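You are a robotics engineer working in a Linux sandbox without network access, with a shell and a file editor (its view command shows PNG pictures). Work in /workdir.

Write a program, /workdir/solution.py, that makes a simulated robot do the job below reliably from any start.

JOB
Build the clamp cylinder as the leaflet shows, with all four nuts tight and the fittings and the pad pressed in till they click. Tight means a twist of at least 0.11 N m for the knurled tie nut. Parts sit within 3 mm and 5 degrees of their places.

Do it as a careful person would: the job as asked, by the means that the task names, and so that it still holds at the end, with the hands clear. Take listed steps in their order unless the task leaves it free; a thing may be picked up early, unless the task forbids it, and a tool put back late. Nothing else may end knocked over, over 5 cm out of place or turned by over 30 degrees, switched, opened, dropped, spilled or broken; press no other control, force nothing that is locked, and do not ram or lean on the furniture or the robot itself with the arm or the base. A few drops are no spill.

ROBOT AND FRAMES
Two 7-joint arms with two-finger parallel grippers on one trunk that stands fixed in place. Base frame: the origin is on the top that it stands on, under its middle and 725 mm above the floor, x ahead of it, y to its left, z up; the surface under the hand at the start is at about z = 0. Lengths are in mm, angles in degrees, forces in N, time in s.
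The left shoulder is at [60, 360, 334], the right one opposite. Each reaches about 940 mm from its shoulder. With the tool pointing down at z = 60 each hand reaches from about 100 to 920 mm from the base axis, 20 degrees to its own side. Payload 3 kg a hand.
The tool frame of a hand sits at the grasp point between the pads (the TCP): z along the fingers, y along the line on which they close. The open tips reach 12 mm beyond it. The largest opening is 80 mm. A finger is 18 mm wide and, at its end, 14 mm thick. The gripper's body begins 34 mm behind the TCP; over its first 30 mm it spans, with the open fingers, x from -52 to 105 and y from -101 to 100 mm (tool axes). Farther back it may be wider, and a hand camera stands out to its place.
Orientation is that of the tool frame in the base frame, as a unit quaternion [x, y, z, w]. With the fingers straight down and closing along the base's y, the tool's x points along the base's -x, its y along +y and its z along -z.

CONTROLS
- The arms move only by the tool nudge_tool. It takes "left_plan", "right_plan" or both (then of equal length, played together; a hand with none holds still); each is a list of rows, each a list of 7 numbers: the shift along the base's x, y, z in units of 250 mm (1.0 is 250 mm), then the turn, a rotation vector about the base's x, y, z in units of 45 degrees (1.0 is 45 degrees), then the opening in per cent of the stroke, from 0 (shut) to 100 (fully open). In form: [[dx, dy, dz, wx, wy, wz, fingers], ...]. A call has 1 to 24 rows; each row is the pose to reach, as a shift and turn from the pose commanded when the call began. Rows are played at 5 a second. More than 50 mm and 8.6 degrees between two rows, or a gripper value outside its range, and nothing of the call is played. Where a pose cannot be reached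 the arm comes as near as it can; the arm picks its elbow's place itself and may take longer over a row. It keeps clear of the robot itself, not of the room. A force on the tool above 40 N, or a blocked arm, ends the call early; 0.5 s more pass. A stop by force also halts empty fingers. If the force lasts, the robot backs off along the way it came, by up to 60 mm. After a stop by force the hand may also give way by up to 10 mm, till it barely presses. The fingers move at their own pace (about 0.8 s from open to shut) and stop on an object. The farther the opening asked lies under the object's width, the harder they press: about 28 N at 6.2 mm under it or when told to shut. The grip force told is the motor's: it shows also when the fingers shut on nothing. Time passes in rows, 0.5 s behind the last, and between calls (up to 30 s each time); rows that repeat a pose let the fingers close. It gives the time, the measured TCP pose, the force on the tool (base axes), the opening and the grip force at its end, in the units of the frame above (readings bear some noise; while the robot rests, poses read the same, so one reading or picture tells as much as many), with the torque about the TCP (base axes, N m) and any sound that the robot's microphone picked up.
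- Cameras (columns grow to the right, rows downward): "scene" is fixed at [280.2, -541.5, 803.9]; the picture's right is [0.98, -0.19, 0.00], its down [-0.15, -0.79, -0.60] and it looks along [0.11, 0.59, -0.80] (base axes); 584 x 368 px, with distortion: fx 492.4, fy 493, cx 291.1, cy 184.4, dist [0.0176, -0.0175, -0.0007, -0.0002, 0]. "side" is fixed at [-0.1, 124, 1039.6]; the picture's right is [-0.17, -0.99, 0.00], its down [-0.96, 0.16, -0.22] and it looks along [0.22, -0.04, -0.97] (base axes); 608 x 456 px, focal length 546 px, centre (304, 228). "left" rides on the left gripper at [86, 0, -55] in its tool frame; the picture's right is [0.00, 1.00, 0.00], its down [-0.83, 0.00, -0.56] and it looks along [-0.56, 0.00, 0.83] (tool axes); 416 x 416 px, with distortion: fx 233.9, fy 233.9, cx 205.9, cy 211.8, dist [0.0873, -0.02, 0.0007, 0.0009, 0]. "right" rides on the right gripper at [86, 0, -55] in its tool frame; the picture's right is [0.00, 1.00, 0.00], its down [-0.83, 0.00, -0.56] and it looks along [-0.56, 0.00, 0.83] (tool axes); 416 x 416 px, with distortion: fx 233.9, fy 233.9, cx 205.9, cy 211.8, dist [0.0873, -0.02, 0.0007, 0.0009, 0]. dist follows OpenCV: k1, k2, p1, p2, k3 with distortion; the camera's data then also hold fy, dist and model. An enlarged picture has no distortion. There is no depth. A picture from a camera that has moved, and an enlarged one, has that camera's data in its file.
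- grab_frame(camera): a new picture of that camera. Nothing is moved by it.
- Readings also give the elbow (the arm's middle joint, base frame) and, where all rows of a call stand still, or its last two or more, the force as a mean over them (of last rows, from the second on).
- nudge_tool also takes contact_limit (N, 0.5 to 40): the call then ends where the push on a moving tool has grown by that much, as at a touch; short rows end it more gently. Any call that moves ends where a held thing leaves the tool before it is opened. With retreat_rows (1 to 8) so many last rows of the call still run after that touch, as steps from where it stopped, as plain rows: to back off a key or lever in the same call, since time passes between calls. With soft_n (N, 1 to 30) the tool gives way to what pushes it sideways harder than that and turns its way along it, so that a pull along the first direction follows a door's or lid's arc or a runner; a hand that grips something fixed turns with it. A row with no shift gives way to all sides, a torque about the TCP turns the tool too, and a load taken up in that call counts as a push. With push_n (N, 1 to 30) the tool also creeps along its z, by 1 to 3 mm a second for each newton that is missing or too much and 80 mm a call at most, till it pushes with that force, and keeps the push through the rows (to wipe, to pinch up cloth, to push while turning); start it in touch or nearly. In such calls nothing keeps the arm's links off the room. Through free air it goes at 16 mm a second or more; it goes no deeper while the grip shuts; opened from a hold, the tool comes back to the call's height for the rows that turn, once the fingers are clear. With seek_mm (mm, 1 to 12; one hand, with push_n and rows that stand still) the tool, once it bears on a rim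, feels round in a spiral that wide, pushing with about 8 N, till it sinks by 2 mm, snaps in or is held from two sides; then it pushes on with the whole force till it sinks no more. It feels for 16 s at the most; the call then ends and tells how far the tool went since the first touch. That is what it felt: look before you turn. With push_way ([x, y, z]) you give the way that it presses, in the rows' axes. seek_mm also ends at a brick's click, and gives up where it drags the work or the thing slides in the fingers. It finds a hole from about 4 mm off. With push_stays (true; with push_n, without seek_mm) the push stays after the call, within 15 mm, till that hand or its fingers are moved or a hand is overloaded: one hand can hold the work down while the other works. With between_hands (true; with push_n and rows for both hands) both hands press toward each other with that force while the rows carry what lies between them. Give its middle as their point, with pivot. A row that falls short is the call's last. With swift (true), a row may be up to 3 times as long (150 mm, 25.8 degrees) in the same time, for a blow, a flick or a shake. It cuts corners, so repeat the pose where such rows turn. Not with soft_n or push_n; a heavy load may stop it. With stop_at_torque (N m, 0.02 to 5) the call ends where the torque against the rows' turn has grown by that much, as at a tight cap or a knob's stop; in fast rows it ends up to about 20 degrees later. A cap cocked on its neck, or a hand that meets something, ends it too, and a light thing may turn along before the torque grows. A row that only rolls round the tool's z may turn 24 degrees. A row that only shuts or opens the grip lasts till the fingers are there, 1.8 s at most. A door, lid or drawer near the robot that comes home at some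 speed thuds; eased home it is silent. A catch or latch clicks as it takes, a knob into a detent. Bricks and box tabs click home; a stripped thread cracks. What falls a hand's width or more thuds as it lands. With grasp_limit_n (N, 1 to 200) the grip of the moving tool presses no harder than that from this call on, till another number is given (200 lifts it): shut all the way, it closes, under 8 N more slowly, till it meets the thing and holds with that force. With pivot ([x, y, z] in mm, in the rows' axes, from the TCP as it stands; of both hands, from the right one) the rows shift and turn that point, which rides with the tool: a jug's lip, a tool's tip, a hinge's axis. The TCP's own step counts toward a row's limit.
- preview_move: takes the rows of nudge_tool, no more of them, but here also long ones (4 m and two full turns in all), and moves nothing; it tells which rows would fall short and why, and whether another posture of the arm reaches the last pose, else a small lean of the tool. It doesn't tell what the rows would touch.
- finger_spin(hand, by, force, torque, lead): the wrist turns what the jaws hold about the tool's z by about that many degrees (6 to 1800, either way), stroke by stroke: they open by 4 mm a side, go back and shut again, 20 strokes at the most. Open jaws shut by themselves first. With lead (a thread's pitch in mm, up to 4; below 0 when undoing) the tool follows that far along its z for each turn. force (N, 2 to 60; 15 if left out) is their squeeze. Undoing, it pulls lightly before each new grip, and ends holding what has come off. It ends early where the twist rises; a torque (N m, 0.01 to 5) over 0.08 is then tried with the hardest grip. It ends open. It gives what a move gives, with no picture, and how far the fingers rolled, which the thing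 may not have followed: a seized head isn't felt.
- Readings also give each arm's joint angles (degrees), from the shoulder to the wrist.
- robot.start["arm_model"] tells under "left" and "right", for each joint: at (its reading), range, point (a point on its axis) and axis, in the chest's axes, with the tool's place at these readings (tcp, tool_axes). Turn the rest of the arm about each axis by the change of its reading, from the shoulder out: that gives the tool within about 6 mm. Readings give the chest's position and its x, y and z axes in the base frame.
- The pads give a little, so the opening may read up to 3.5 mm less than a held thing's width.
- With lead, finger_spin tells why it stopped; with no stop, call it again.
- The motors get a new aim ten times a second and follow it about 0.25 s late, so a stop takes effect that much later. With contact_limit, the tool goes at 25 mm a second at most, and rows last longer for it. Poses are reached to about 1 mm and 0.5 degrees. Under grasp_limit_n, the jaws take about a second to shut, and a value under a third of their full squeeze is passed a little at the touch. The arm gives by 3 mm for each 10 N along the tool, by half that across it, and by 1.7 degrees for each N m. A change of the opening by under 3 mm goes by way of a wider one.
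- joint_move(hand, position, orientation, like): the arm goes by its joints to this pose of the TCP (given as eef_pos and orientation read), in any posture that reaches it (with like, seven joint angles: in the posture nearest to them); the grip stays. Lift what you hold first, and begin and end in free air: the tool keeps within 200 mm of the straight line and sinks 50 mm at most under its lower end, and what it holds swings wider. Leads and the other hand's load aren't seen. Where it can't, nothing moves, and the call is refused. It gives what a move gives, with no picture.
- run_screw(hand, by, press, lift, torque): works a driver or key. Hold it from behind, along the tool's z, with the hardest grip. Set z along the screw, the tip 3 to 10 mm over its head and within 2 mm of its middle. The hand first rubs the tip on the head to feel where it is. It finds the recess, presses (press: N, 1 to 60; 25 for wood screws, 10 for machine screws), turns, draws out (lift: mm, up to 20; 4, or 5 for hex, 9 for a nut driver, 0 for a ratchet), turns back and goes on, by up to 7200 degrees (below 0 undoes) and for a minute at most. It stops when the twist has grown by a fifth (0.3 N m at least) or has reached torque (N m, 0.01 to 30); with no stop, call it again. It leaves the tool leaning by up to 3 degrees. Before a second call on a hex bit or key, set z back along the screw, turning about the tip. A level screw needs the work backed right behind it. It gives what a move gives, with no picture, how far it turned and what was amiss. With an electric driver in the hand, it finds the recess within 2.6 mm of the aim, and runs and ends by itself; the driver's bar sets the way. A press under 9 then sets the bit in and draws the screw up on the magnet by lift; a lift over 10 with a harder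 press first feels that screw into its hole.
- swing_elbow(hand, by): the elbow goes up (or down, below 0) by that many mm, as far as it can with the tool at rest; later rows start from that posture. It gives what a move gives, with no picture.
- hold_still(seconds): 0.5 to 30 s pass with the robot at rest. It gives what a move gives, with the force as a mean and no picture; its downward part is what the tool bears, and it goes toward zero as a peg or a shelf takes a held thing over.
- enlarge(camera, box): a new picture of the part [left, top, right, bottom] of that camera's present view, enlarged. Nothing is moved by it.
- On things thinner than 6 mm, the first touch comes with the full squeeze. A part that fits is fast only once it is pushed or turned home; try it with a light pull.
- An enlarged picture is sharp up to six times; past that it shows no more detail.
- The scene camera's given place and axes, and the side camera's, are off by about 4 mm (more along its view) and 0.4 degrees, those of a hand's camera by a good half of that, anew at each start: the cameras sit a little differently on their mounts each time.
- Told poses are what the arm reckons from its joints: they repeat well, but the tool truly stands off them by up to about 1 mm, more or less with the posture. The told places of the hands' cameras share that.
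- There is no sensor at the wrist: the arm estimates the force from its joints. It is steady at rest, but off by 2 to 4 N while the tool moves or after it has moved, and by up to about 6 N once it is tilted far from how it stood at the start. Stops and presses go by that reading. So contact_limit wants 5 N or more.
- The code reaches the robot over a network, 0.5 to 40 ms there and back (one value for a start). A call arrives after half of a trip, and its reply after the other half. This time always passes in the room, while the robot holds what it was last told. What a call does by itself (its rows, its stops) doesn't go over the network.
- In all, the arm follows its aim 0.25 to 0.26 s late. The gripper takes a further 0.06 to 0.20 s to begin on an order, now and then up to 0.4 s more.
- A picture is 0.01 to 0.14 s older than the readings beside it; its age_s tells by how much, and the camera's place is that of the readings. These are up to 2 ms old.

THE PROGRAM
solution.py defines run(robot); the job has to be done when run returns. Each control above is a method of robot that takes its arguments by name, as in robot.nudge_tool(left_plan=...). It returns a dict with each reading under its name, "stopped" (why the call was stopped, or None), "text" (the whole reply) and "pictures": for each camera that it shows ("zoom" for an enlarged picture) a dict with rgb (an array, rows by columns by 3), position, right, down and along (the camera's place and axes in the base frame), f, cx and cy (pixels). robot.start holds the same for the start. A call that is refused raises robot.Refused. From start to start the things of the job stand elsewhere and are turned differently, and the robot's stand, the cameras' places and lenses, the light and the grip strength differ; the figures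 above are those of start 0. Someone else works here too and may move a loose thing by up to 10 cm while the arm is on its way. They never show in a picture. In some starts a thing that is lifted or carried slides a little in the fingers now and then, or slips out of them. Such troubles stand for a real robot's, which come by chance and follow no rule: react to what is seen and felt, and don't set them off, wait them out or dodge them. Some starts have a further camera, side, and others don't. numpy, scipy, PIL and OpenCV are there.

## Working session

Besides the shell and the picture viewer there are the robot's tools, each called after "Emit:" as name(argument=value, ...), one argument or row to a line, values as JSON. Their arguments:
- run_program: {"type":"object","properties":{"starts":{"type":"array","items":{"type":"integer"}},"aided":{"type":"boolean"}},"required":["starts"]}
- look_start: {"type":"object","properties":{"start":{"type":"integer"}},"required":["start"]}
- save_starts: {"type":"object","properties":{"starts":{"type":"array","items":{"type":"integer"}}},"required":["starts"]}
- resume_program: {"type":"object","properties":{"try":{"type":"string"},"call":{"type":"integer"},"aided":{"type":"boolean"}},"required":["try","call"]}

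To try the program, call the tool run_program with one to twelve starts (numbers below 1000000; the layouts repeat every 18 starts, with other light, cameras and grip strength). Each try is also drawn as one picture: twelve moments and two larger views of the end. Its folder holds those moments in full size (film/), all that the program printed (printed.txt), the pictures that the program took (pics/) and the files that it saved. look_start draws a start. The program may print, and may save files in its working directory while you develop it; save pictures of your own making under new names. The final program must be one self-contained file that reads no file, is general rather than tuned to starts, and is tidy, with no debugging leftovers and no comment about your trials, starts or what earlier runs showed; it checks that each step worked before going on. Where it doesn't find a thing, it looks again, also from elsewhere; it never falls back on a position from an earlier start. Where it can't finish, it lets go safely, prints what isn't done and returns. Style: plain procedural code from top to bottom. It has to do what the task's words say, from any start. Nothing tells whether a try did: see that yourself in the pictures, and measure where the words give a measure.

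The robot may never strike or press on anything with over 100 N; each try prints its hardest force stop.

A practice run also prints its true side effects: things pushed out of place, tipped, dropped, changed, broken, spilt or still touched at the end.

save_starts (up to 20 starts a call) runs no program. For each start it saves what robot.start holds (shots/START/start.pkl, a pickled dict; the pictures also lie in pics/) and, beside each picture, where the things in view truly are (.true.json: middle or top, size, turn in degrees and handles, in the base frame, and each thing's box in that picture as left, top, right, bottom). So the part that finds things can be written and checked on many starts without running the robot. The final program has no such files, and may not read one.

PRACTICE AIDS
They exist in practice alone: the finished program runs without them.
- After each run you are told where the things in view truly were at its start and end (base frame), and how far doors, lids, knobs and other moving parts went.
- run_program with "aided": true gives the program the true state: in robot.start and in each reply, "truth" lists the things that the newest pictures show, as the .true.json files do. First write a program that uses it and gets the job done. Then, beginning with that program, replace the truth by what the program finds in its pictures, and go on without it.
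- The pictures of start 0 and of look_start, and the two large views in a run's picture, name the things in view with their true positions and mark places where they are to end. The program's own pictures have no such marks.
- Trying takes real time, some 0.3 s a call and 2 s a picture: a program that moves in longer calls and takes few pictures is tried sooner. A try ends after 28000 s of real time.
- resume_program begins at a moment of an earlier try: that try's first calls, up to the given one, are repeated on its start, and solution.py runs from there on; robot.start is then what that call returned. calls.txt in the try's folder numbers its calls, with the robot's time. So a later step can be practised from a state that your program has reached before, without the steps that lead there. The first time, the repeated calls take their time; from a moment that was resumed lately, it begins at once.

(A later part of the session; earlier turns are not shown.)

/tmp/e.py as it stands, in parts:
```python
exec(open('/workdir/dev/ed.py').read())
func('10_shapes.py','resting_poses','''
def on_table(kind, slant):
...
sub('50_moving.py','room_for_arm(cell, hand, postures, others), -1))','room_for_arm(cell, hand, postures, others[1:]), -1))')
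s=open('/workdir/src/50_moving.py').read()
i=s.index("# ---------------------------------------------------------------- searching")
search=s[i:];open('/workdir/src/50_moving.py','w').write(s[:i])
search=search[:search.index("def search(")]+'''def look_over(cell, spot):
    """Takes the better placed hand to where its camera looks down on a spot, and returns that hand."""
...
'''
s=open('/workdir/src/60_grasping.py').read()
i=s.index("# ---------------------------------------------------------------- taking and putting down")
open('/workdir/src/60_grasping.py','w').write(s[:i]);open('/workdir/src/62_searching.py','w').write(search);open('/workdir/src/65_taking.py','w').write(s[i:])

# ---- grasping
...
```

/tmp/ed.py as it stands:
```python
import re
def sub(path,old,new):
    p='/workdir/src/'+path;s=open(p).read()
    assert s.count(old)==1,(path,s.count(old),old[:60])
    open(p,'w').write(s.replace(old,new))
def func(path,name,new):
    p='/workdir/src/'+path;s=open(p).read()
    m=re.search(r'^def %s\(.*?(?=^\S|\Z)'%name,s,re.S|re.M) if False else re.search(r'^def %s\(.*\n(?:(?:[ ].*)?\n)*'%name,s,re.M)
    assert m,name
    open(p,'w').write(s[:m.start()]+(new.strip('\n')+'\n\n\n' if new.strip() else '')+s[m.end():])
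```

```bash
cd /workdir && python3 - <<'E'
s=open('/tmp/e.py').read()
i=s.index("s=open('/workdir/src/50_moving.py').read()\ni=s.index(\"# ---------------------------------------------------------------- searching\")")
rest=s[i:]
old='''s=open('/workdir/src/50_moving.py').read()
i=s.index("# ---------------------------------------------------------------- searching")
search=s[i:];open('/workdir/src/50_moving.py','w').write(s[:i])
'''
new='''s=open('/workdir/src/60_grasping.py').read()
i=s.index("# ---------------------------------------------------------------- choosing a grasp")
search=s[:i];open('/workdir/src/60_grasping.py','w').write(s[i:])
'''
assert old in rest
open('/tmp/e2.py','w').write("exec(open('/workdir/dev/ed.py').read())\n"+rest.replace(old,new))
E
cp -r src /tmp/src_bak_a && python3 /tmp/e2.py && cat src/60_grasping.py src/65_taking.py
```

```text
# ---------------------------------------------------------------- choosing a grasp

GRIPS = {  # height of the fingertips over the part's bottom, its width there, the hardest squeeze
    "foot": (101, 65.1, 200), "gasket": (0.4, 49.0, 3), "barrel": (46, 45.8, 200), "piston": (81, 11.6, 200),
    "buffer ring": (2, 27.9, 10), "head": (7, 58.0, 200), "bush": (13.5, 24.8, 200), "nut": (2.5, 15.4, 200),
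    "red fitting": (14, 14.9, 200), "blue fitting": (14, 14.9, 200), "pad": (5, 25.9, 200),
}
FINGER_ROOM = 12.0


def grasp(kind, tilt, aside=0.0):
    """The tool's pose in a part's frame, tilted from the part's axis and set aside from it toward the wrist."""
    slant = np.radians(tilt)
    height = GRIPS[kind][0] + 4 + 3 * abs(np.cos(slant)) + 5 * abs(np.sin(slant))
    if abs(tilt) > 100:
        height = height_of(kind) - 15
    return shift(np.sign(tilt) * aside, 0, height) @ pointing_down(0, tilt) @ shift(z=-5)


def span(kind, hold):
    """How wide a part is between the fingers in a grasp."""
    return height_of(kind) if abs(hold[2, 1]) > 0.7 else GRIPS[kind][1]


def grasps(kind, pose):
    """Grasps that may suit a part as it rests, each with what speaks against it, the best first."""
    (depth, thickness, _), height = GRIPS[kind], height_of(kind)
    if lean(pose) < 45 or lean(pose) > 135 and kind in RINGS:
        holds = [(grasp(kind, tilt), abs(tilt) / 5 + 2 * (tilt < 0)) for tilt in (0, 12, -12, 24, -21, -28, 33, 42, 48, 56)]
        holds += [(shift(z=min(2.5, height / 4)) @ grasp(kind, tilt, 4 + aside), 20 + aside)
                  for tilt in (-30, 51.5) for aside in (0, thickness / 7)]
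        if kind == "gasket" and pose[2, 3] > 6:
            holds = [(shift(z=rise) @ hold, cost + extra) for hold, cost in holds for rise, extra in ((-3, 0), (0.6, 30))]
    elif lean(pose) < 135:
        aside = 12 if kind == "head" else max(0, 13 - thickness / 2)
        rises = {"piston": (-50, -35), "barrel": (-16, 0)}.get(kind, (0, 0.42 * (height - depth)))
        holds = [(shift(z=rise) @ grasp(kind, tilt, aside * (tilt != -90)), abs(tilt) / 20 + extra)
                 for tilt in (-26, -41, -44, -51, -90, 131) for rise, extra in zip(rises, (0, 6))]
        if kind != "head" and height + FINGER_ROOM < OPEN:
            holds += [(shift(max(0, 14 - thickness / 2), aside, height / 2) @ turn(y=-90) @ turn(z=spin), 25 + abs(aside))
                      for aside in (0, 5, -5) for spin in (90, -90)]
    else:
        holds = [(grasp(kind, -131, 12 if kind == "head" else 5), 0), (grasp(kind, 180), 0)]
    sites = [(shift(), 0)]
    if kind == "head":
        sites = [(shift(x, y) @ turn(z=90 * (y != 0) + flip), abs(x) / 4 + abs(y) / 1.5)
                 for x, y in ((0, 0), (16, 0), (-16, 0), (0, 23), (0, -23)) for flip in (0, 180)]
    if kind == "foot":
        sites = [(turn(z=spin), 0) for spin in (45, 135, 225, 315)]
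    holds = [(site @ hold, cost + extra) for hold, cost in holds for site, extra in sites]
    return sorted(((hold, cost) for hold, cost in holds
                   if gaps(hand_shape(span(kind, hold) + FINGER_ROOM), [hold], [(SHAPES[kind], shift())])[0] > 1),
                  key=lambda pair: pair[1])


def alike(kind, pose):
    """The poses that a part's symmetry makes equal to this one, as far as they keep its y axis level."""
    if not SHAPES[kind][0]["round"]:
        return [pose]
    level = np.degrees(np.arctan2(pose[2, 1], pose[2, 0]))
    spins = range(0, 360, 10) if abs(pose[2, 2]) > 0.7 else (level, level + 180)
    flips = [shift(), shift(z=height_of(kind)) @ turn(y=180)] if kind in RINGS else [shift()]
    return [pose @ turn(z=spin) @ flip for spin in spins for flip in flips]


def awkwardness(cell, hands, tools, opening, others, margin, rise=80):
    """For each hand: what speaks against each tool pose, endless where it will not do, and the postures.

    The hand has to keep margin from other things, there and on its way up by rise.
    """
    tools, shape = np.array(tools), hand_shape(opening)
    raised = shift(z=rise) @ tools
    free = np.where((tools[:, 2, 2] < -0.4) & (lowest(shape, tools) > 1), AMPLE, 0.0)
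    for poses in (tools, (tools + raised) / 2, raised):
        if (free > margin).any():
            free[free > margin] = np.minimum(free[free > margin], gaps(shape, poses[free > margin], others))
    fit, result = free > margin, {}
    for hand in hands:
        cost, postures = np.full(len(tools), np.inf), np.zeros((len(tools), 7))
        if fit.any():
            parked, both = arm_obstacles(cell, other_hand(hand), PARKED), np.vstack([tools[fit], raised[fit]])
            angles, spare = postures_for(cell["arm"][hand], both)
            room = np.minimum(room_for_arm(cell, hand, angles, others[1:] + parked), gaps(shape, both, parked))
            leeway, from_post = gaps(shape, both, guarded_zones(cell)), room_for_arm(cell, hand, angles, others[:1])
            strain = 50 / np.maximum(spare, 3) + 100 / np.maximum(room, 8) + np.maximum(abs(angles[:, 4]) - 50, 0) / 8
            strain += 4 * np.maximum(12 - leeway, 0) + 0.4 * np.maximum(35 - from_post, 0)
            strain[(spare < 3) | (room < 8) | (leeway < -2) | (from_post < -25)] = np.inf
            cost[fit] = strain.reshape(2, -1).max(axis=0) + 8 * margin ** 2 / free[fit]
            postures[fit] = angles[:fit.sum()]
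        for failed in (pose for whose, pose in cell["unreached"] if whose == hand):
            steps = np.array([step_between(failed, tool) for tool in tools])
            cost[(length(steps[:, :2]) < 25) & (length(steps[:, 3:]) < 25)] += 50
        result[hand] = cost, postures
    return result


def can_be_gripped(cell, kind, pose, others, margin):
    poses = np.array(alike(kind, pose))
    return any(cost.min() < 55 for hold, _ in grasps(kind, pose) for cost, _ in
               awkwardness(cell, HANDS, poses @ hold, span(kind, hold) + FINGER_ROOM, others, margin).values())


def plan_transfer(cell, thing, goals):
    """The best hand and grasp to take a thing to one of the goal poses, or None."""
    kind, others = thing["kind"], surroundings(cell, thing)
    starts, goals = np.array(alike(kind, thing["pose"])), np.array(goals)
    best = {"cost": np.inf}
    for hold, cost in grasps(kind, thing["pose"]):
        if cost + 7 > best["cost"]:
            break
        opening = span(kind, hold) + FINGER_ROOM
        picks = awkwardness(cell, HANDS, starts @ hold, opening, others, 2.5)
        hands = [hand for hand in HANDS if cost + picks[hand][0].min() < best["cost"]]
        places = awkwardness(cell, hands, goals @ hold, opening, others, 1.0) if hands else {}
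        for hand in hands:
            (pick, first), (place, second) = picks[hand], places[hand]
            when_shut = gaps(finger_shape(span(kind, hold))[:2], starts @ hold, others)
            pick = pick + np.where(when_shut > 1, 12 / np.maximum(when_shut, 1), np.inf)
            total = (pick + abs(first - joints(cell, hand)).max(axis=1) / 80)[:, None] + place
            total += cost + 3 * is_parked(cell, hand) + abs(first[:, None] - second).max(axis=2) / 80
            i, j = np.unravel_index(total.argmin(), total.shape)
            if total[i, j] < best["cost"]:
                best = {"cost": total[i, j], "hand": hand, "hold": hold, "start": starts[i], "goal": goals[j]}
    return best if "hand" in best else None


def best_goal(cell, hand, goals):
    """Of several poses for the part in a hand, the index of the one that is easiest to reach, or None."""
    held = cell["held"][hand]
    tools = [pose @ inverse(held["pose"]) for pose in goals]
    opening = span(held["kind"], inverse(held["pose"])) + FINGER_ROOM
    cost, postures = awkwardness(cell, [hand], tools, opening, surroundings(cell), 0.3)[hand]
    cost += abs(postures - joints(cell, hand)).max(axis=1) / 80
    return cost.argmin() if np.isfinite(cost).any() else None


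def free_places(cell, thing, resting):
    """Poses for setting a thing down where there is much room and both hands reach."""
    spots = np.array([(x, y, 10.0) for x in range(220, 461, 30) for y in range(-210, 211, 30)])
    room = np.min([distance_to(shape, pose, spots) for shape, pose in surroundings(cell, thing)], axis=0)
    merit = np.minimum(room, 110) - 0.15 * abs(spots[:, 1])
    return [shift(*spots[i, :2]) @ turn(z=yaw) @ resting for i in np.argsort(-merit)[:3] for yaw in range(0, 360, 20)]


# ---------------------------------------------------------------- taking and putting down

SLANTS = (0, 6, 12, 90, 101)  # from these a part settles upright or on its side when it is let go


def look_at_part(cell, hand, kind, pose, margin=6):
    return look_at(cell, hand, apply(pose, corners(SHAPES[kind])), margin)


def open_fingers(cell, hand, opening):
    cell["held"][hand] = None
    set_fingers(cell, hand, opening, grasp_limit_n=200)


def busy_hand(cell):
    return next((hand for hand in HANDS if cell["held"][hand]), None)


def has_slipped(cell, hand):
    return width(cell, hand) < cell["held"][hand]["width"] - 6


def check_grip(cell, hand):
    """Looks at the held part and takes note of how far it has sunk or tipped between the pads since the first look."""
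    held, tool = cell["held"][hand], tool_pose(cell, hand)
    if has_slipped(cell, hand):
        raise Setback("the part has slipped out of the fingers")
    shape, before = SHAPES[held["kind"]], held.get("seems", held["pose"])
    view = look_at_part(cell, hand, held["kind"], tool @ held["pose"], 9)
    view, fingers = dict(view, camera=cell["mount"][hand]), [(view["hand"][0][0], shift())]
    sinking, freedom = np.array([-tool[2, :3] * [1, 0, 1], np.zeros(3)]), np.zeros((6, 6))
    freedom[:3, 0], freedom[1, 1], freedom[:, 2] = 2 * sinking[0], 0.5, step_between(before, turn(y=3) @ before)
    seems, borne_out = fit_shape(view, shape, before, 0, freedom, fingers)
    if "seems" not in held:
        held.update(seems=seems, support=borne_out)
        return
    if borne_out < 0.85 * held["support"]:
        fits = [fit_shape(view, shape, turn(y=tilt) @ before, 10, freedom, fingers, sinking) for tilt in range(-18, 19, 6)]
        seems = max(fits + [(seems, borne_out + 0.08)], key=lambda fit: fit[1])[0]
    slide, edges = seems @ inverse(before), outline(shape, before, eye_of(view), fingers)
    pixels, across = edge_pixels(view, edges)
    change = abs(((project(view, apply(slide, edges[:, :3])) - pixels) * across).sum(axis=1))
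    if change.sum() > 0.45 * len(change) * pixels_per_mm(view, before[:3, 3]):
        held.update(pose=slide @ held["pose"], seems=seems)


def close_in(cell, thing, plan):
    """Brings open fingers round a part, looking at it on the way; returns the part's pose."""
    hand, hold, pose, kind = plan["hand"], plan["hold"], plan["start"], thing["kind"]
    take_over(cell, hand)
    cell["opening"][hand] = span(kind, hold) + FINGER_ROOM
    travel(cell, hand, shift(z=80) @ pose @ hold)
    scan(cell, hand, pose[:3, 3])
    shape, others, views = SHAPES[kind], surroundings(cell, thing), []
    over = apply(pose, corners(shape))[:, 2].max() + 8 - lowest(finger_shape(0), [pose @ hold])[0]
    for height, reach in ((over, 12), (0, 5)):
        view = look_at_part(cell, hand, kind, pose, reach)
        pose, borne_out = fit_shape(view, shape, pose, reach, (20, 20, 0, 0, 0, 5), view["hand"] + others)
        views.append(view)
        pose = thing["pose"] = fit_in_views(views, shape, pose, (3, 3, 0, 0, 0, 3), others)
        if height:
            check_heading(cell, hand, thing)
        if borne_out < 0.8 * WELL_SEEN or colour_share(view, kind, pose) < 0.2:
            forget(cell, thing)
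            scan(cell, hand, pose[:3, 3], kind)
            raise Setback("the part is no longer where it was seen")
        if not np.allclose(pose, thing["pose"]):
            raise Setback("the part lies the other way round")
        if shape[0]["round"] and abs(pose[2, 2]) > 0.7:
            pose[:3, :3] = plan["start"][:3, :3]
        if gaps(hand_shape(cell["opening"][hand]), [pose @ hold], others)[0] < 0.5:
            raise Setback("something is in the hand's way")
        move_to(cell, hand, shift(z=height) @ pose @ hold, **({} if height else {"pace": 5, "contact_limit": 8}))
        if not is_at(cell, hand, shift(z=height) @ pose @ hold, ARRIVED if height else 3):
            cell["unreached"].append((hand, pose @ hold))
            raise Setback("the fingers do not get to the part")
    return pose


def pick_up(cell, thing, plan):
    hand, kind = plan["hand"], thing["kind"]
    pose = close_in(cell, thing, plan)
    set_fingers(cell, hand, 0, 2, grasp_limit_n=GRIPS[kind][2])
    forget(cell, thing)
    if not -4 < width(cell, hand) - span(kind, plan["hold"]) < 1.2:
        cell["unreached"].append((hand, pose @ plan["hold"]))
        raise Setback("the fingers did not close on the part")
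    gripped = inverse(tool_pose(cell, hand)) @ pose
    gripped[1, 3] -= apply(gripped, [0, 0, height_of(kind) / 2])[1]
    cell["held"][hand] = {"kind": kind, "pose": gripped, "width": width(cell, hand), "tries": 0}
    check_grip(cell, hand)
    if nudge(cell, hand, [0, 0, 30], 10)["stopped"]:
        raise Setback("the part did not come up with the hand")


def put_down(cell, hand, goal):
    """Sets the held part on the table at a pose."""
    held = cell["held"][hand]
    travel(cell, hand, shift(z=25) @ goal @ inverse(held["pose"]))
    check_grip(cell, hand)
    tool = shift(z=0.3 - lowest(SHAPES[held["kind"]], [goal])[0]) @ goal @ inverse(held["pose"])
    move_to(cell, hand, shift(z=8 + max(0, 2 - lowest(hand_shape(OPEN), [tool])[0])) @ tool, 6)
    nudge(cell, hand, [0, 0, -8.3], 2, contact_limit=6)
    open_fingers(cell, hand, held["width"] + FINGER_ROOM)
    nudge(cell, hand, [0, 0, 60], 12)
    cell["last seen"][held["kind"]] = goal[:3, 3]
    scan(cell, hand, goal[:3, 3])


def give_back(cell, hand):
    """Sets the held part down at a free place, as near to upright as its grasp allows."""
    for drop, slant in itertools.product((4, 16), SLANTS + (180,)):
        places = free_places(cell, None, shift(z=drop) @ on_table(cell["held"][hand]["kind"], slant))
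        index = best_goal(cell, hand, places)
        if index is not None:
            put_down(cell, hand, places[index])
            return
    raise Setback("there is no place to set the part down")


def make_handy(cell, thing):
    """Takes a part that cannot go straight to its seat to a free place, if possible a quarter turn nearer to upright."""
    now = lean(thing["pose"])
    for slant in [slant for slant in SLANTS if now - 135 < slant < now - 45] + [90 * round(now / 90)]:
        plan = plan_transfer(cell, thing, free_places(cell, thing, on_table(thing["kind"], slant)))
        if plan:
            pick_up(cell, thing, plan)
            put_down(cell, plan["hand"], plan["goal"])
            return
    forget(cell, thing)
    raise Setback("no hand can take the part where it lies")
```

```bash
cd /workdir && cat src/70_assembly.py && cat dev/dbg.py dev/res.py dev/t7.py
```

```text
# ---------------------------------------------------------------- the leaflet's steps

def leaflet_step(kind, at, entry, guide, slack, let_go=None, clicks=False):
    """A part and its seat on the foot.

    It first meets its guide at the height entry. Within slack of its seat nothing is left on which it could catch.
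    """
    return {"kind": kind, "at": np.array(at, float), "entry": entry, "guide": guide, "slack": slack,
            "let go": let_go or at[2], "clicks": clicks}


STACK = [leaflet_step("gasket", (0, 0, 30), 119, "foot", 3, let_go=95),
         leaflet_step("barrel", (0, 0, 34), 119, "foot", 2.2),
         leaflet_step("piston", (0, 0, 40), 119, "barrel", 8),
         leaflet_step("buffer ring", (0, 0, 56), 140, "piston", 3, let_go=115),
         leaflet_step("head", (0, 0, 90), 140, "foot", 1.8),
         leaflet_step("bush", (0, 0, 98), 140, "piston", 5)]
NUTS = [leaflet_step("nut", (*rod, 116), 119, "foot", 1.1) for rod in TIE_RODS]
CLICKED = [leaflet_step("red fitting", (-PORT, 0, 20), 30, "foot", 6, clicks=True),
           leaflet_step("blue fitting", (PORT, 0, 100), 110, "head", 6, clicks=True),
           leaflet_step("pad", (0, 0, 130), 140, "piston", 6, clicks=True)]
STEPS = STACK + NUTS + CLICKED
HEAD_TOP = 110.0
DOWN = [0, 0, -1]


def locate_foot(cell, hand, views, reach):
    """Adds a picture of the foot to views and brings the foot's pose up to date."""
    foot, shape = find(cell, "foot"), shape_of(cell, "foot")
    view = look_at(cell, hand, apply(foot["pose"], corners(shape)), reach)
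    pose, borne_out = fit_shape(view, shape, foot["pose"], reach, (20, 20, 1, 0, 0, 20), view["hand"] + view["load"])
    if borne_out < 0.8 * WELL_SEEN:
        forget(cell, foot)
        scan(cell, hand, pose[:3, 3])
        raise Setback("the foot is no longer where it was seen")
    views.append(view)
    foot["pose"] = fit_in_views(views, shape, pose, (3, 3, 2, 0, 0, 2))
    return foot["pose"]


def line_up(cell, hand, step):
    """Holds the part just over its guide; returns the pose of its seat."""
    kind, held, views = step["kind"], cell["held"][hand], []
    seats = alike(kind, shift(*step["at"]))
    foot = find(cell, "foot")["pose"]
    take_over(cell, hand)
    index = best_goal(cell, hand, [shift(z=step["let go"] - step["at"][2] + 1) @ foot @ pose for pose in seats])
    if index is None:
        raise Setback("the part cannot be set in with this grasp")
    seat, over = seats[index], step["entry"] - step["at"][2]
    travel(cell, hand, shift(z=over + 50) @ foot @ seat @ inverse(held["pose"]))
    check_grip(cell, hand)
    foot = locate_foot(cell, hand, views, 15)
    move_to(cell, hand, shift(z=over + 8) @ foot @ seat @ inverse(held["pose"]), 15)
    foot = locate_foot(cell, hand, views, 3)
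    seat = foot @ seat
    for guide in cell["built"]:
        if guide["kind"] == step["guide"]:
            rest = [(SHAPES[part["kind"]], foot @ shift(*part["at"])) for part in cell["built"] if part is not guide]
            meant = foot @ shift(*guide["at"])
            found = fit_in_views(views, SHAPES[guide["kind"]], meant, (0.7, 0.7, 0, 0, 0, 0.7),
                                 rest + [(SHAPES["foot"], foot)])
            seat[:3, 3] = apply(found @ inverse(meant), seat[:3, 3])
    move_to(cell, hand, shift(z=over + 5) @ seat @ inverse(held["pose"]), 5)
    return seat


def height_over(cell, hand, seat):
    return (tool_pose(cell, hand) @ cell["held"][hand]["pose"])[2, 3] - seat[2, 3]


def has_clicked(cell):
    return cell["heard"].rfind("snap") > cell["heard"].rfind("pop")


def lower(cell, hand, seat, height, slack):
    """Lowers the held part to a height over its seat. Where it catches, it is pushed, then felt into its way."""
    aim, stuck = (seat @ inverse(cell["held"][hand]["pose"]))[:2, 3], 0
    for _ in range(9):
        while not stuck and height_over(cell, hand, seat) > height + 1.0 and not has_clicked(cell):
            before = height_over(cell, hand, seat)
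            step = [*aim - tool_pose(cell, hand)[:2, 3], -min(before - height + (height == 0), 70)]
            if nudge(cell, hand, step, 3, contact_limit=6)["stopped"] or height_over(cell, hand, seat) > before - 0.5:
                break
        if has_slipped(cell, hand):
            raise Setback("the part has slipped out of the fingers")
        before = height_over(cell, hand, seat)
        if before < height + slack or has_clicked(cell):
            return
        feeling = ({}, {"seek_mm": 3}, {"seek_mm": 6})[stuck]
        found = play(cell, hand, [np.zeros(3)] * 3, push_n=9, push_way=DOWN, **feeling)["stopped"]
        if found and height_over(cell, hand, seat) < height + slack + 2:
            return
        aim = tool_pose(cell, hand)[:2, 3]
        stuck = 0 if height_over(cell, hand, seat) < before - 1.5 else stuck + 1
        if stuck > 2:
            break
    raise Setback("the part does not go in")


def press_home(cell, hand):
    for push in (15, 24, 30):
        if not has_clicked(cell):
            play(cell, hand, [np.zeros(3)] * 5, push_n=push, push_way=DOWN)
    if not has_clicked(cell):
        raise Setback("the part does not click")


def free_fall(cell, hand, step, seat):
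    """How far over its seat a part has to be let go, because the hand cannot follow it further."""
    heights = np.arange(step["let go"] - step["at"][2], -0.1, -1.0)
    tools = [shift(z=height) @ seat @ inverse(cell["held"][hand]["pose"]) for height in heights]
    blocked = gaps(hand_shape(width(cell, hand) + 3), tools, surroundings(cell)) < 3.5
    return heights[blocked.argmax()] if blocked.any() else 0.0


def set_in(cell, hand, step):
    """Takes the held part to its seat and lets it go there."""
    seat = line_up(cell, hand, step)
    cell["heard"] = ""
    try:
        lower(cell, hand, seat, free_fall(cell, hand, step, seat), step["slack"])
        if step["clicks"]:
            press_home(cell, hand)
    except Setback:
        nudge(cell, hand, [0, 0, step["entry"] - step["at"][2] + 10 - height_over(cell, hand, seat)], 6)
        raise
    open_fingers(cell, hand, GRIPS[step["kind"]][1] + FINGER_ROOM)
    nudge(cell, hand, [0, 0, max(45, 170 - tool_pose(cell, hand)[2, 3])], 15)


def is_seated(cell, hand, step):
    """Whether a picture shows the part in its seat."""
    try:
        seat = locate_foot(cell, hand, [], 8) @ shift(*step["at"])
    except Setback:
        return False
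    view, covers = look_at_part(cell, hand, step["kind"], seat, 12), surroundings(cell)
    return fit_shape(view, SHAPES[step["kind"]], seat, 1, (1, 1, 0.3, 0, 0, 2), view["hand"] + covers)[1] > 0.8 * WELL_SEEN


def fetch(cell, step):
    """Takes up the part for a step, in a grasp that suits its seat."""
    for _ in range(4):
        foot, thing = find(cell, "foot"), find(cell, step["kind"])
        seats = alike(step["kind"], foot["pose"] @ shift(*step["at"][:2], step["let go"]))
        plan = lean(thing["pose"]) < 45 and plan_transfer(cell, thing, seats)
        if plan:
            pick_up(cell, thing, plan)
            return
        make_handy(cell, thing)
    raise Setback("no grasp suits both the part and its seat")


def add_part(cell, step):
    """Fetches a part, unless a hand still holds it, sets it in and looks whether it sits."""
    kind = step["kind"]
    if busy_hand(cell) and cell["held"][busy_hand(cell)]["tries"] >= 2:
        give_back(cell, busy_hand(cell))
    if not busy_hand(cell):
        fetch(cell, step)
    hand = busy_hand(cell)
    cell["held"][hand]["tries"] += 1
    set_in(cell, hand, step)
    cell["built"].append(dict(step))
    if not is_seated(cell, hand, step):
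        spare = sum(later["kind"] == kind for later in STEPS[len(cell["built"]):])
        part = cell["built"].pop()
        if search(cell, lambda: len(things_of(cell, kind)) > spare):
            raise Setback("the part has not stayed in its seat")
        print(f"The {kind} was felt to go in, but could not be made out in its seat.")
        cell["built"].append(part)


# ---------------------------------------------------------------- the nuts

TIGHT, TWIST_NOISE = 0.11, 0.06
CLEAR_OF_NUT, LIGHT_ON_NUT = 20.0, 12.5


def rolled(axis, height, angle):
    """The tool's pose at a height over the head, turned anticlockwise from above by an angle."""
    return axis @ shift(z=-height) @ turn(z=-angle)


def plan_turning(cell, nut):
    """How to turn a nut: the hand, its pose at the nut's bottom in the middle of a stroke, and half a stroke."""
    foot = find(cell, "foot")["pose"]
    spot = apply(foot, [*nut["at"][:2], HEAD_TOP])
    outward = heading(foot) + np.degrees(np.arctan2(nut["at"][1], nut["at"][0]))
    angles, best = np.arange(-46, 47, 11.5), {"cost": np.inf}
    for slant, facing, hand in itertools.product((0, 3, -3, 6, -6), (180, 0), HANDS):
        away = spot[:2] - cell["arm"][hand]["point"][0, :2]
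        leaning = turn(*slant * np.array([away[1], -away[0]]) / length(away))
        axis = shift(*spot) @ shift(z=13) @ leaning @ shift(z=-13) @ pointing_down(outward + facing)
        fixed = 2 * abs(slant) + 4 * (facing == 0) + 3 * is_parked(cell, hand)
        if fixed + 4 > best["cost"]:
            continue
        stroke = [rolled(axis, 24, angle) for angle in angles]
        others = surroundings(cell, find(cell, "foot"))
        costs, postures = awkwardness(cell, [hand], stroke, CLEAR_OF_NUT, others, 4, 50)[hand]
        for i, j in itertools.combinations(range(len(angles)), 2):
            cost = fixed + costs[i:j + 1].max() + 16 * (8 / (j - i) - 1)
            if j - i > 2 and cost < best["cost"] and np.ptp(postures[i:j + 1, 6]) < 180:
                best = {"cost": cost, "hand": hand, "nut": nut, "half": (angles[j] - angles[i]) / 2, "idle twists": [],
                        "axis": rolled(axis, 0, (angles[i] + angles[j]) / 2), "bias": (angles[i] + angles[j]) / 2}
    return best if "hand" in best else None


def go_to_nut(cell, nut):
    """Brings open fingers round a nut; returns the plan for turning it."""
    plan = plan_turning(cell, nut)
    if plan is None:
        raise NotDone("no hand can turn a nut where the foot stands")
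    hand, views = plan["hand"], []
    take_over(cell, hand)
    cell["opening"][hand] = CLEAR_OF_NUT + 2
    on_foot = inverse(find(cell, "foot")["pose"]) @ plan["axis"]
    travel(cell, hand, rolled(plan["axis"], 74, 0))
    for height, reach in ((40, 15), (24, 3)):
        plan["axis"] = locate_foot(cell, hand, views, reach) @ on_foot
        move_to(cell, hand, rolled(plan["axis"], height, 0), 12)
    return plan


def centre_on_nut(cell, plan):
    """Shifts the plan's axis onto the nut, across the camera's view; returns the nut's gap to the head."""
    nut, across = plan["nut"], tool_pose(cell, plan["hand"])[:3, 1]
    pose = shift(*apply(plan["axis"], [0, 0, -13])) @ shift(z=nut["at"][2] - HEAD_TOP - 13)
    view = look_at_part(cell, plan["hand"], "nut", pose, 7)
    freedom = np.zeros((6, 6))
    freedom[:3, 0], freedom[2, 1] = 3 * across, 3
    found, borne_out = fit_shape(view, SHAPES["nut"], pose, 4, freedom, view["hand"], np.array([across, [0, 0, 1]]))
    if borne_out > 0.8 * WELL_SEEN:
        step = found[:3, 3] - pose[:3, 3]
        plan["axis"] = shift(*step[:2]) @ plan["axis"]
        nut["at"] = nut["at"] + [0, 0, step[2]]
    elif colour_share(view, "nut", pose) < 0.2:
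        cell["built"].pop()
        raise Setback("the nut has come off its rod")
    return nut["at"][2] - HEAD_TOP


def roll_through(cell, plan, height, stops, pace=23.5):
    """Centres the hand on the plan's axis, then rolls it to each stop, a pair of an angle and an opening."""
    hand, now = plan["hand"], tool_pose(cell, plan["hand"])
    angle = step_between(plan["axis"], now)[5]
    rows = [row(step_between(now, rolled(plan["axis"], height, angle)), cell["opening"][hand])]
    for goal, opening in stops:
        for angle in np.linspace(angle, goal, int(abs(goal - angle) / pace) + 2)[1:]:
            rows.append(row(step_between(now, rolled(plan["axis"], height, angle)), opening))
    cell["opening"][hand] = stops[-1][1]
    if call(cell, "nudge_tool", **{hand + "_plan": rows})["stopped"]:
        raise Setback("the hand was stopped while it turned a nut")


def run_down(cell, plan):
    """Turns a nut with a light grip till it is down on the head, looking at it from either end of the stroke."""
    half, seen, turned = plan["half"], [], 0
    back, forth = [(half, CLEAR_OF_NUT)], [(-half, LIGHT_ON_NUT)]
    repeats = (22 // int(2 * half / 23.5 + 1) - 1) // 2
    roll_through(cell, plan, 23, back)
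    for count in range(30):
        seen.append(centre_on_nut(cell, plan))
        plan["idle twists"].append(twist(cell, plan["hand"]))
        if count > 3 and turned > 1.15 * 360 * seen[0] and seen[-1] < 2 and seen[-3] - seen[-1] < 0.6:
            return
        if count % 2:
            roll_through(cell, plan, 22.5, (back + forth) * repeats + back)
        else:
            roll_through(cell, plan, 22.5, (forth + back) * repeats + forth + [(-half, CLEAR_OF_NUT)])
        turned += (2 * repeats + 1) * half
    raise Setback("the nut does not go down")


def tighten(cell, plan):
    """Turns a nut with the hardest grip till three strokes running have met more than the asked twist."""
    hand, half, met = plan["hand"], min(plan["half"], 22), 0
    middle = np.clip(-plan["bias"], half - plan["half"], plan["half"] - half)
    new_grip = [(middle + half, CLEAR_OF_NUT), (middle + half, 0)]
    stroke_end = [(middle - half, 0), (middle - half, CLEAR_OF_NUT)]
    roll_through(cell, plan, 23, new_grip[:1])
    centre_on_nut(cell, plan)
    for count in range(20):
        roll_through(cell, plan, 17, stroke_end * (count > 0) + new_grip, 15)
        limit = np.mean(plan["idle twists"]) + TWIST_NOISE + TIGHT - twist(cell, hand)
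        stroke = move_to(cell, hand, rolled(plan["axis"], 17, middle - half), stop_at_torque=max(float(limit), 0.02))
        met = met + 1 if stroke["stopped"] else 0
        if met == 3:
            break
    else:
        print("A nut is down on the head and turned with the hardest grip, but its twist could not be felt.")
    roll_through(cell, plan, 17, stroke_end, 15)
    plan["nut"]["at"] = np.array([*plan["nut"]["at"][:2], HEAD_TOP])
    nudge(cell, hand, [0, 0, 45], 12)


# ---------------------------------------------------------------- the foot

def is_workable(cell, pose):
    """Whether the hands could do every step with the foot at a pose."""
    loose = [thing for thing in cell["things"] if thing["kind"] != "foot"]
    foot = {"kind": "foot", "pose": pose, "support": 1.0}
    early = dict(cell, things=loose + [foot], built=STACK)
    late = dict(early, things=[thing for thing in loose if thing["kind"] not in GRIPS] + [foot])
    neighbours = [thing for thing in loose if thing["kind"] in GRIPS and length((thing["pose"] - pose)[:2, 3]) < 250]
    return (all(can_be_gripped(late, step["kind"], pose @ shift(*step["at"]), surroundings(late), 3) for step in CLICKED)
            and all(plan_turning(late, nut) for nut in NUTS)
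            and all(can_be_gripped(early, thing["kind"], thing["pose"], surroundings(early, thing), 3)
                    for thing in neighbours))


def better_places(cell, foot):
    """Free poses for the foot, first those that lie near and leave room round it and before its port."""
    poses = np.array([shift(x, y) @ turn(z=heading(foot["pose"]) + yaw) for x in range(200, 581, 20)
                      for y in range(-240, 341, 20) for yaw in range(-100, 101, 25)])
    fixed = surroundings(dict(cell, things=things_of(cell, "leaflet")))
    spots = poses[:, None, :3, 3] + np.array([[0, 0, 120], [-130, 0, 90]]) @ poses[:, :3, :3].transpose(0, 2, 1)
    room = np.min([distance_to(shape, at, spots) for shape, at in fixed], axis=0)
    steps = np.array([step_between(foot["pose"], pose) for pose in poses])
    merit = np.minimum(room - [220, 130], 0).sum(axis=1) - 0.4 * length(steps[:, :2]) - 0.4 * abs(steps[:, 5])
    chosen = []
    for pose in poses[np.argsort(-merit)]:
        if all(length(step_between(other, pose)) > 45 for other in chosen):
            if gaps(SHAPES["foot"][:1], [pose], surroundings(cell, foot))[0] > 15:
                chosen.append(pose)
                yield pose


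def place_foot(cell):
    """Leaves the foot where it stands, unless it is too cramped there."""
    if busy_hand(cell):
        give_back(cell, busy_hand(cell))
    foot = find(cell, "foot")
    if is_workable(cell, foot["pose"]):
        return
    for pose in itertools.islice(better_places(cell, foot), 15):
        plan = is_workable(cell, pose) and plan_transfer(cell, foot, [pose])
        if plan:
            pick_up(cell, foot, plan)
            put_down(cell, plan["hand"], plan["goal"])
            return


# ---------------------------------------------------------------- the job

def get_ready(cell):
    """Lifts both hands over all that stands on the table, checks their cameras and finds the parts."""
    for hand in HANDS:
        nudge(cell, hand, [0, 0, 390 - tool_pose(cell, hand)[2, 3]], 45)
    lookouts = sorted(LOOKOUTS[:2], key=lambda lookout: abs(tool_pose(cell, lookout[0])[1, 3]))
    for hand, x, y, z, yaw, tilt in lookouts:
        travel(cell, hand, shift(x, y, z) @ pointing_down(yaw, tilt))
        calibrate_camera(cell, hand)
    kinds = ["foot", "leaflet", "fitting block"] + [step["kind"] for step in STEPS]
    search(cell, lambda: all(len(things_of(cell, kind)) >= kinds.count(kind) for kind in kinds))


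def do_step(cell, number):
    if len(cell["built"]) == number:
        add_part(cell, STEPS[number])
    if STEPS[number]["kind"] == "nut":
        plan = go_to_nut(cell, cell["built"][number])
        run_down(cell, plan)
        tighten(cell, plan)


def recover(cell):
    """Opens fingers that hold no part and lifts the hands clear."""
    for hand in HANDS:
        if cell["held"][hand] and has_slipped(cell, hand):
            cell["held"][hand] = None
        if not cell["held"][hand] and cell["opening"][hand] < CLEAR_OF_NUT:
            open_fingers(cell, hand, max(width(cell, hand) + FINGER_ROOM, CLEAR_OF_NUT))
        height = tool_pose(cell, hand)[2, 3]
        if height < 165:
            nudge(cell, hand, [0, 0, max(45, 100 - height)], 15)


def keep_trying(cell, tries, action, *arguments):
    """Runs an action, and after a setback again from its beginning."""
    for tries_left in reversed(range(tries)):
        try:
            return action(cell, *arguments)
        except Setback as setback:
            recover(cell)
            if not tries_left:
                raise NotDone(str(setback)) from setback


def stand_back(cell):
    """Sets down what is still held and takes both hands away from the work."""
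    hand = busy_hand(cell)
    if hand:
        try:
            give_back(cell, hand)
        except Setback:
            for _ in range(5):
                if nudge(cell, hand, [0, 0, -90], 4, contact_limit=6)["stopped"]:
                    break
            open_fingers(cell, hand, OPEN)
    recover(cell)
    for hand in HANDS:
        take_over(cell, hand)


def run(robot):
    cell = {"robot": robot, "reading": robot.start, "heard": "", "lens": robot.start["pictures"],
            "arm": {hand: read_arm(robot.start, hand) for hand in HANDS},
            "mount": dict.fromkeys(HANDS, CAMERA), "opening": dict.fromkeys(HANDS, OPEN),
            "held": dict.fromkeys(HANDS), "table colour": {}, "things": [], "last seen": {}, "built": [],
            "unreached": []}
    number = 0
    try:
        keep_trying(cell, 3, get_ready)
        keep_trying(cell, 6, place_foot)
        for number in range(len(STEPS)):
            keep_trying(cell, 12, do_step, number)
    except (NotDone, Setback) as trouble:
        print(f"Not done: {', '.join(step['kind'] for step in STEPS[number:])} ({trouble}).")
    try:
        stand_back(cell)
    except Setback as trouble:
        print(f"The hands are not parked: {trouble}.")


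# ======== development only
import pickle,time,traceback
np.set_printoptions(precision=1,suppress=True,linewidth=200)
LOG=[];_T0=time.time();_C={}
def _p(*a): print('%6.1f'%_C['cell']['reading']['t'] if _C else '',*a)
def _pose(P): return '%s h%.0f l%.0f'%(P[:3,3],heading(P),lean(P))
_take=take_view
def take_view(cell,hand,box):
    v=_take(cell,hand,box); LOG.append(dict(v,rgb=v['rgb'].astype(np.uint8),side=hand,t=cell['reading']['t'],n=len(LOG),things=[dict(t) for t in cell['things']],built=[dict(b) for b in cell['built']],held=dict(cell['held'][hand] or {}),by=[f.name for f in traceback.extract_stack()[-6:-1]]));v['n']=len(LOG)-1;_C['calls']=_C.get('calls',0)+1;return v
_call=call
def call(cell,control,**k):
    _C['cell']=cell;_C['calls']=_C.get('calls',0)+1
    try: r=_call(cell,control,**k)
    except Setback as e: _p('   REFUSED',control,str(e)[:300]);raise
    h=k.get('hand') or ('left' if 'left_plan' in k else 'right')
    if control!='hold_still':
        _p('   #%d'%_C['calls'],h[0],control[:5],len(k.get(h+'_plan',[])),{a:b for a,b in k.items() if a in('contact_limit','push_n','seek_mm','stop_at_torque')} or '',r[h+'_eef_pos'],'F',r[h+'_contact_force'],'w',r[h+'_width'],r[h+'_grip_force'],np.array(r[h+'_joint angles']).astype(int),r.get('heard') or '',(r['stopped'] or '')[11:110])
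    if 'crack' in str(r.get('heard')): _ev('CRACK')
    if r.get('truth'): _C['truth']=r['truth']
    return r
def _wrap(name,after=None,before=None):
    f=globals()[name]
    def g(*a,**k):
        t=time.time()
        if before: _p(name,before(*a,**k))
        try: r=f(*a,**k)
        except (Setback,NotDone) as e:
            if not hasattr(e,'told'): e.told=1;_p('!! %s in %s: %s'%(type(e).__name__,name,e));_C.setdefault('events',[]).append('%.0f %s: %s'%(_C['cell']['reading']['t'],_C.get('kind'),e))
            raise
        if after: _p(' ',name,after(r,*a,**k),'(%.1fs)'%(time.time()-t))
        return r
    globals()[name]=g
def _mark(cell,tag):
    _C['kind']=tag
    pickle.dump({k:v for k,v in cell.items() if k not in('robot','reading')},open('cell_%d.pkl'%_C.get('calls',0),'wb'))
    return '========== %s call %d real %.0f'%(tag,_C.get('calls',0),time.time()-_T0)
_wrap('recognise',lambda r,c,v,kinds,px:'v%d %s -> %s'%(v['n'],kinds,r and (r['kind'],round(r['support'],2),_pose(r['pose']))))
_wrap('find_leaflet',lambda r,v:(round(r['support'],2),r['pose'] is not None and _pose(r['pose'])))
_wrap('forget',lambda r,c,t:t['kind'])
_wrap('calibrate_camera',lambda r,c,h:(step_between(CAMERA,c['mount'][h])))
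_wrap('plan_transfer',lambda r,c,t,g:r and (r['hand'],round(r['cost']),'tilt %.0f'%(180-lean(r['hold'])),_pose(t['pose'])))
_wrap('route',lambda r,c,h,g:r and len(r))
_wrap('is_workable',lambda r,c,p:(r,_pose(p)))
_cg=check_grip
def check_grip(c,h):
    b=c['held'][h]['pose'];_cg(c,h)
    if c['held'][h]['pose'] is not b: _ev('SLIDE %s'%step_between(b,c['held'][h]['pose']))
def _ev(x): _p('!!',x);_C.setdefault('events',[]).append('%.0f %s: %s'%(_C['cell']['reading']['t'],_C.get('kind'),x))
_wrap('check_grip')
_wrap('is_seated',lambda r,*a:r or _ev('NOT SEEN SEATED'))
_wrap('fit_in_views',lambda r,v,s,p,*a:(_pose(r),step_between(p,r)))
_wrap('line_up',lambda r,*a:_pose(r))
_wrap('lower',lambda r,c,h,s,z,sl:'want %.1f got %.1f off %s'%(z,height_over(c,h,s),((tool_pose(c,h)@c['held'][h]['pose'])-s)[:2,3]))
_wrap('centre_on_nut',lambda r,c,p:'gap %.2f axis %s'%(r,p['axis'][:3,3]))
_wrap('add_part',None,lambda c,s:_mark(c,s['kind']))
_wrap('place_foot',None,lambda c:_mark(c,'foot'))
_wrap('go_to_nut',lambda r,*a:(r['hand'],r['half'],r['bias']),lambda c,n:_mark(c,'turning'))
for _n in ('travel','pick_up','set_in','put_down','make_handy','run_down','tighten','find','give_back','fetch','do_step'): _wrap(_n)
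_fit=fit_shape
def fit_shape(view,shape,pose,*a,**k):
    r=_fit(view,shape,pose,*a,**k);who=traceback.extract_stack()[-2].name
    if who!='<genexpr>': _p('    fit',who,'v%s'%view.get('n'),'%.2f'%r[1],step_between(pose,r[0]))
    return r
_run=run
def run(robot):
    try: _run(robot)
    except Exception: traceback.print_exc(file=__import__('sys').stdout);_C.setdefault('events',[]).append(traceback.format_exc()[-400:])
    finally:
        for v in LOG: v['rgb']=cv2.imencode('.png',v['rgb'])[1]
        pickle.dump(LOG,open('log.pkl','wb'))
    print(' '*3000)
    print('END t=%.0f real=%.0f built=%d'%(_C['cell']['reading']['t'],time.time()-_T0,len(_C['cell']['built'])),_C.get('events',[])[:8])
def resume(robot,path):
    cell=pickle.load(open('/workdir/runs/'+path,'rb'));cell.update(robot=robot,reading=robot.start);_C['cell']=cell;return cell
def tru(name,above=-1): return [(t['centre'],t['yaw'],t['tilt']) for t in _C.get('truth',[]) if name in t['name'] and t['centre'][2]>above]
def extra(r): return {k:v for k,v in r.items() if not k.startswith(('left_','right_','chest')) and k not in('text','truth','pictures','t','arm_model') and v is not None}
def new_cell(robot):
    return {"robot": robot, "reading": robot.start, "heard": "", "lens": robot.start.get("pictures"),
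            "arm": {hand: read_arm(robot.start, hand) for hand in HANDS},
            "mount": dict.fromkeys(HANDS, CAMERA), "opening": dict.fromkeys(HANDS, OPEN),
            "held": dict.fromkeys(HANDS), "table colour": {}, "things": [], "built": [], "unreached":[],"last seen":{}}
exec(open('/workdir/dev/t4.py').read().split("if __name__")[0])
cell=fake_cell(13)
for kind in GRIPS:
    for R in resting_poses(kind)[1:]:
        thing={'kind':kind,'pose':shift(330,-300)@turn(z=40)@R,'support':1};now=lean(R);o=[]
        for slant in [s for s in SLANTS if now-135<s<now-45]+[90*round(now/90)]:
            p=plan_transfer(cell,thing,free_places(cell,thing,on_table(kind,slant)))
            o.append((slant,p and '%s c%.0f hold%.0f z%.0f x%.0f'%(p['hand'][0],p['cost'],180-lean(p['hold']),p['hold'][2,3],p['hold'][0,3])))
        print(kind,round(now),o)
```

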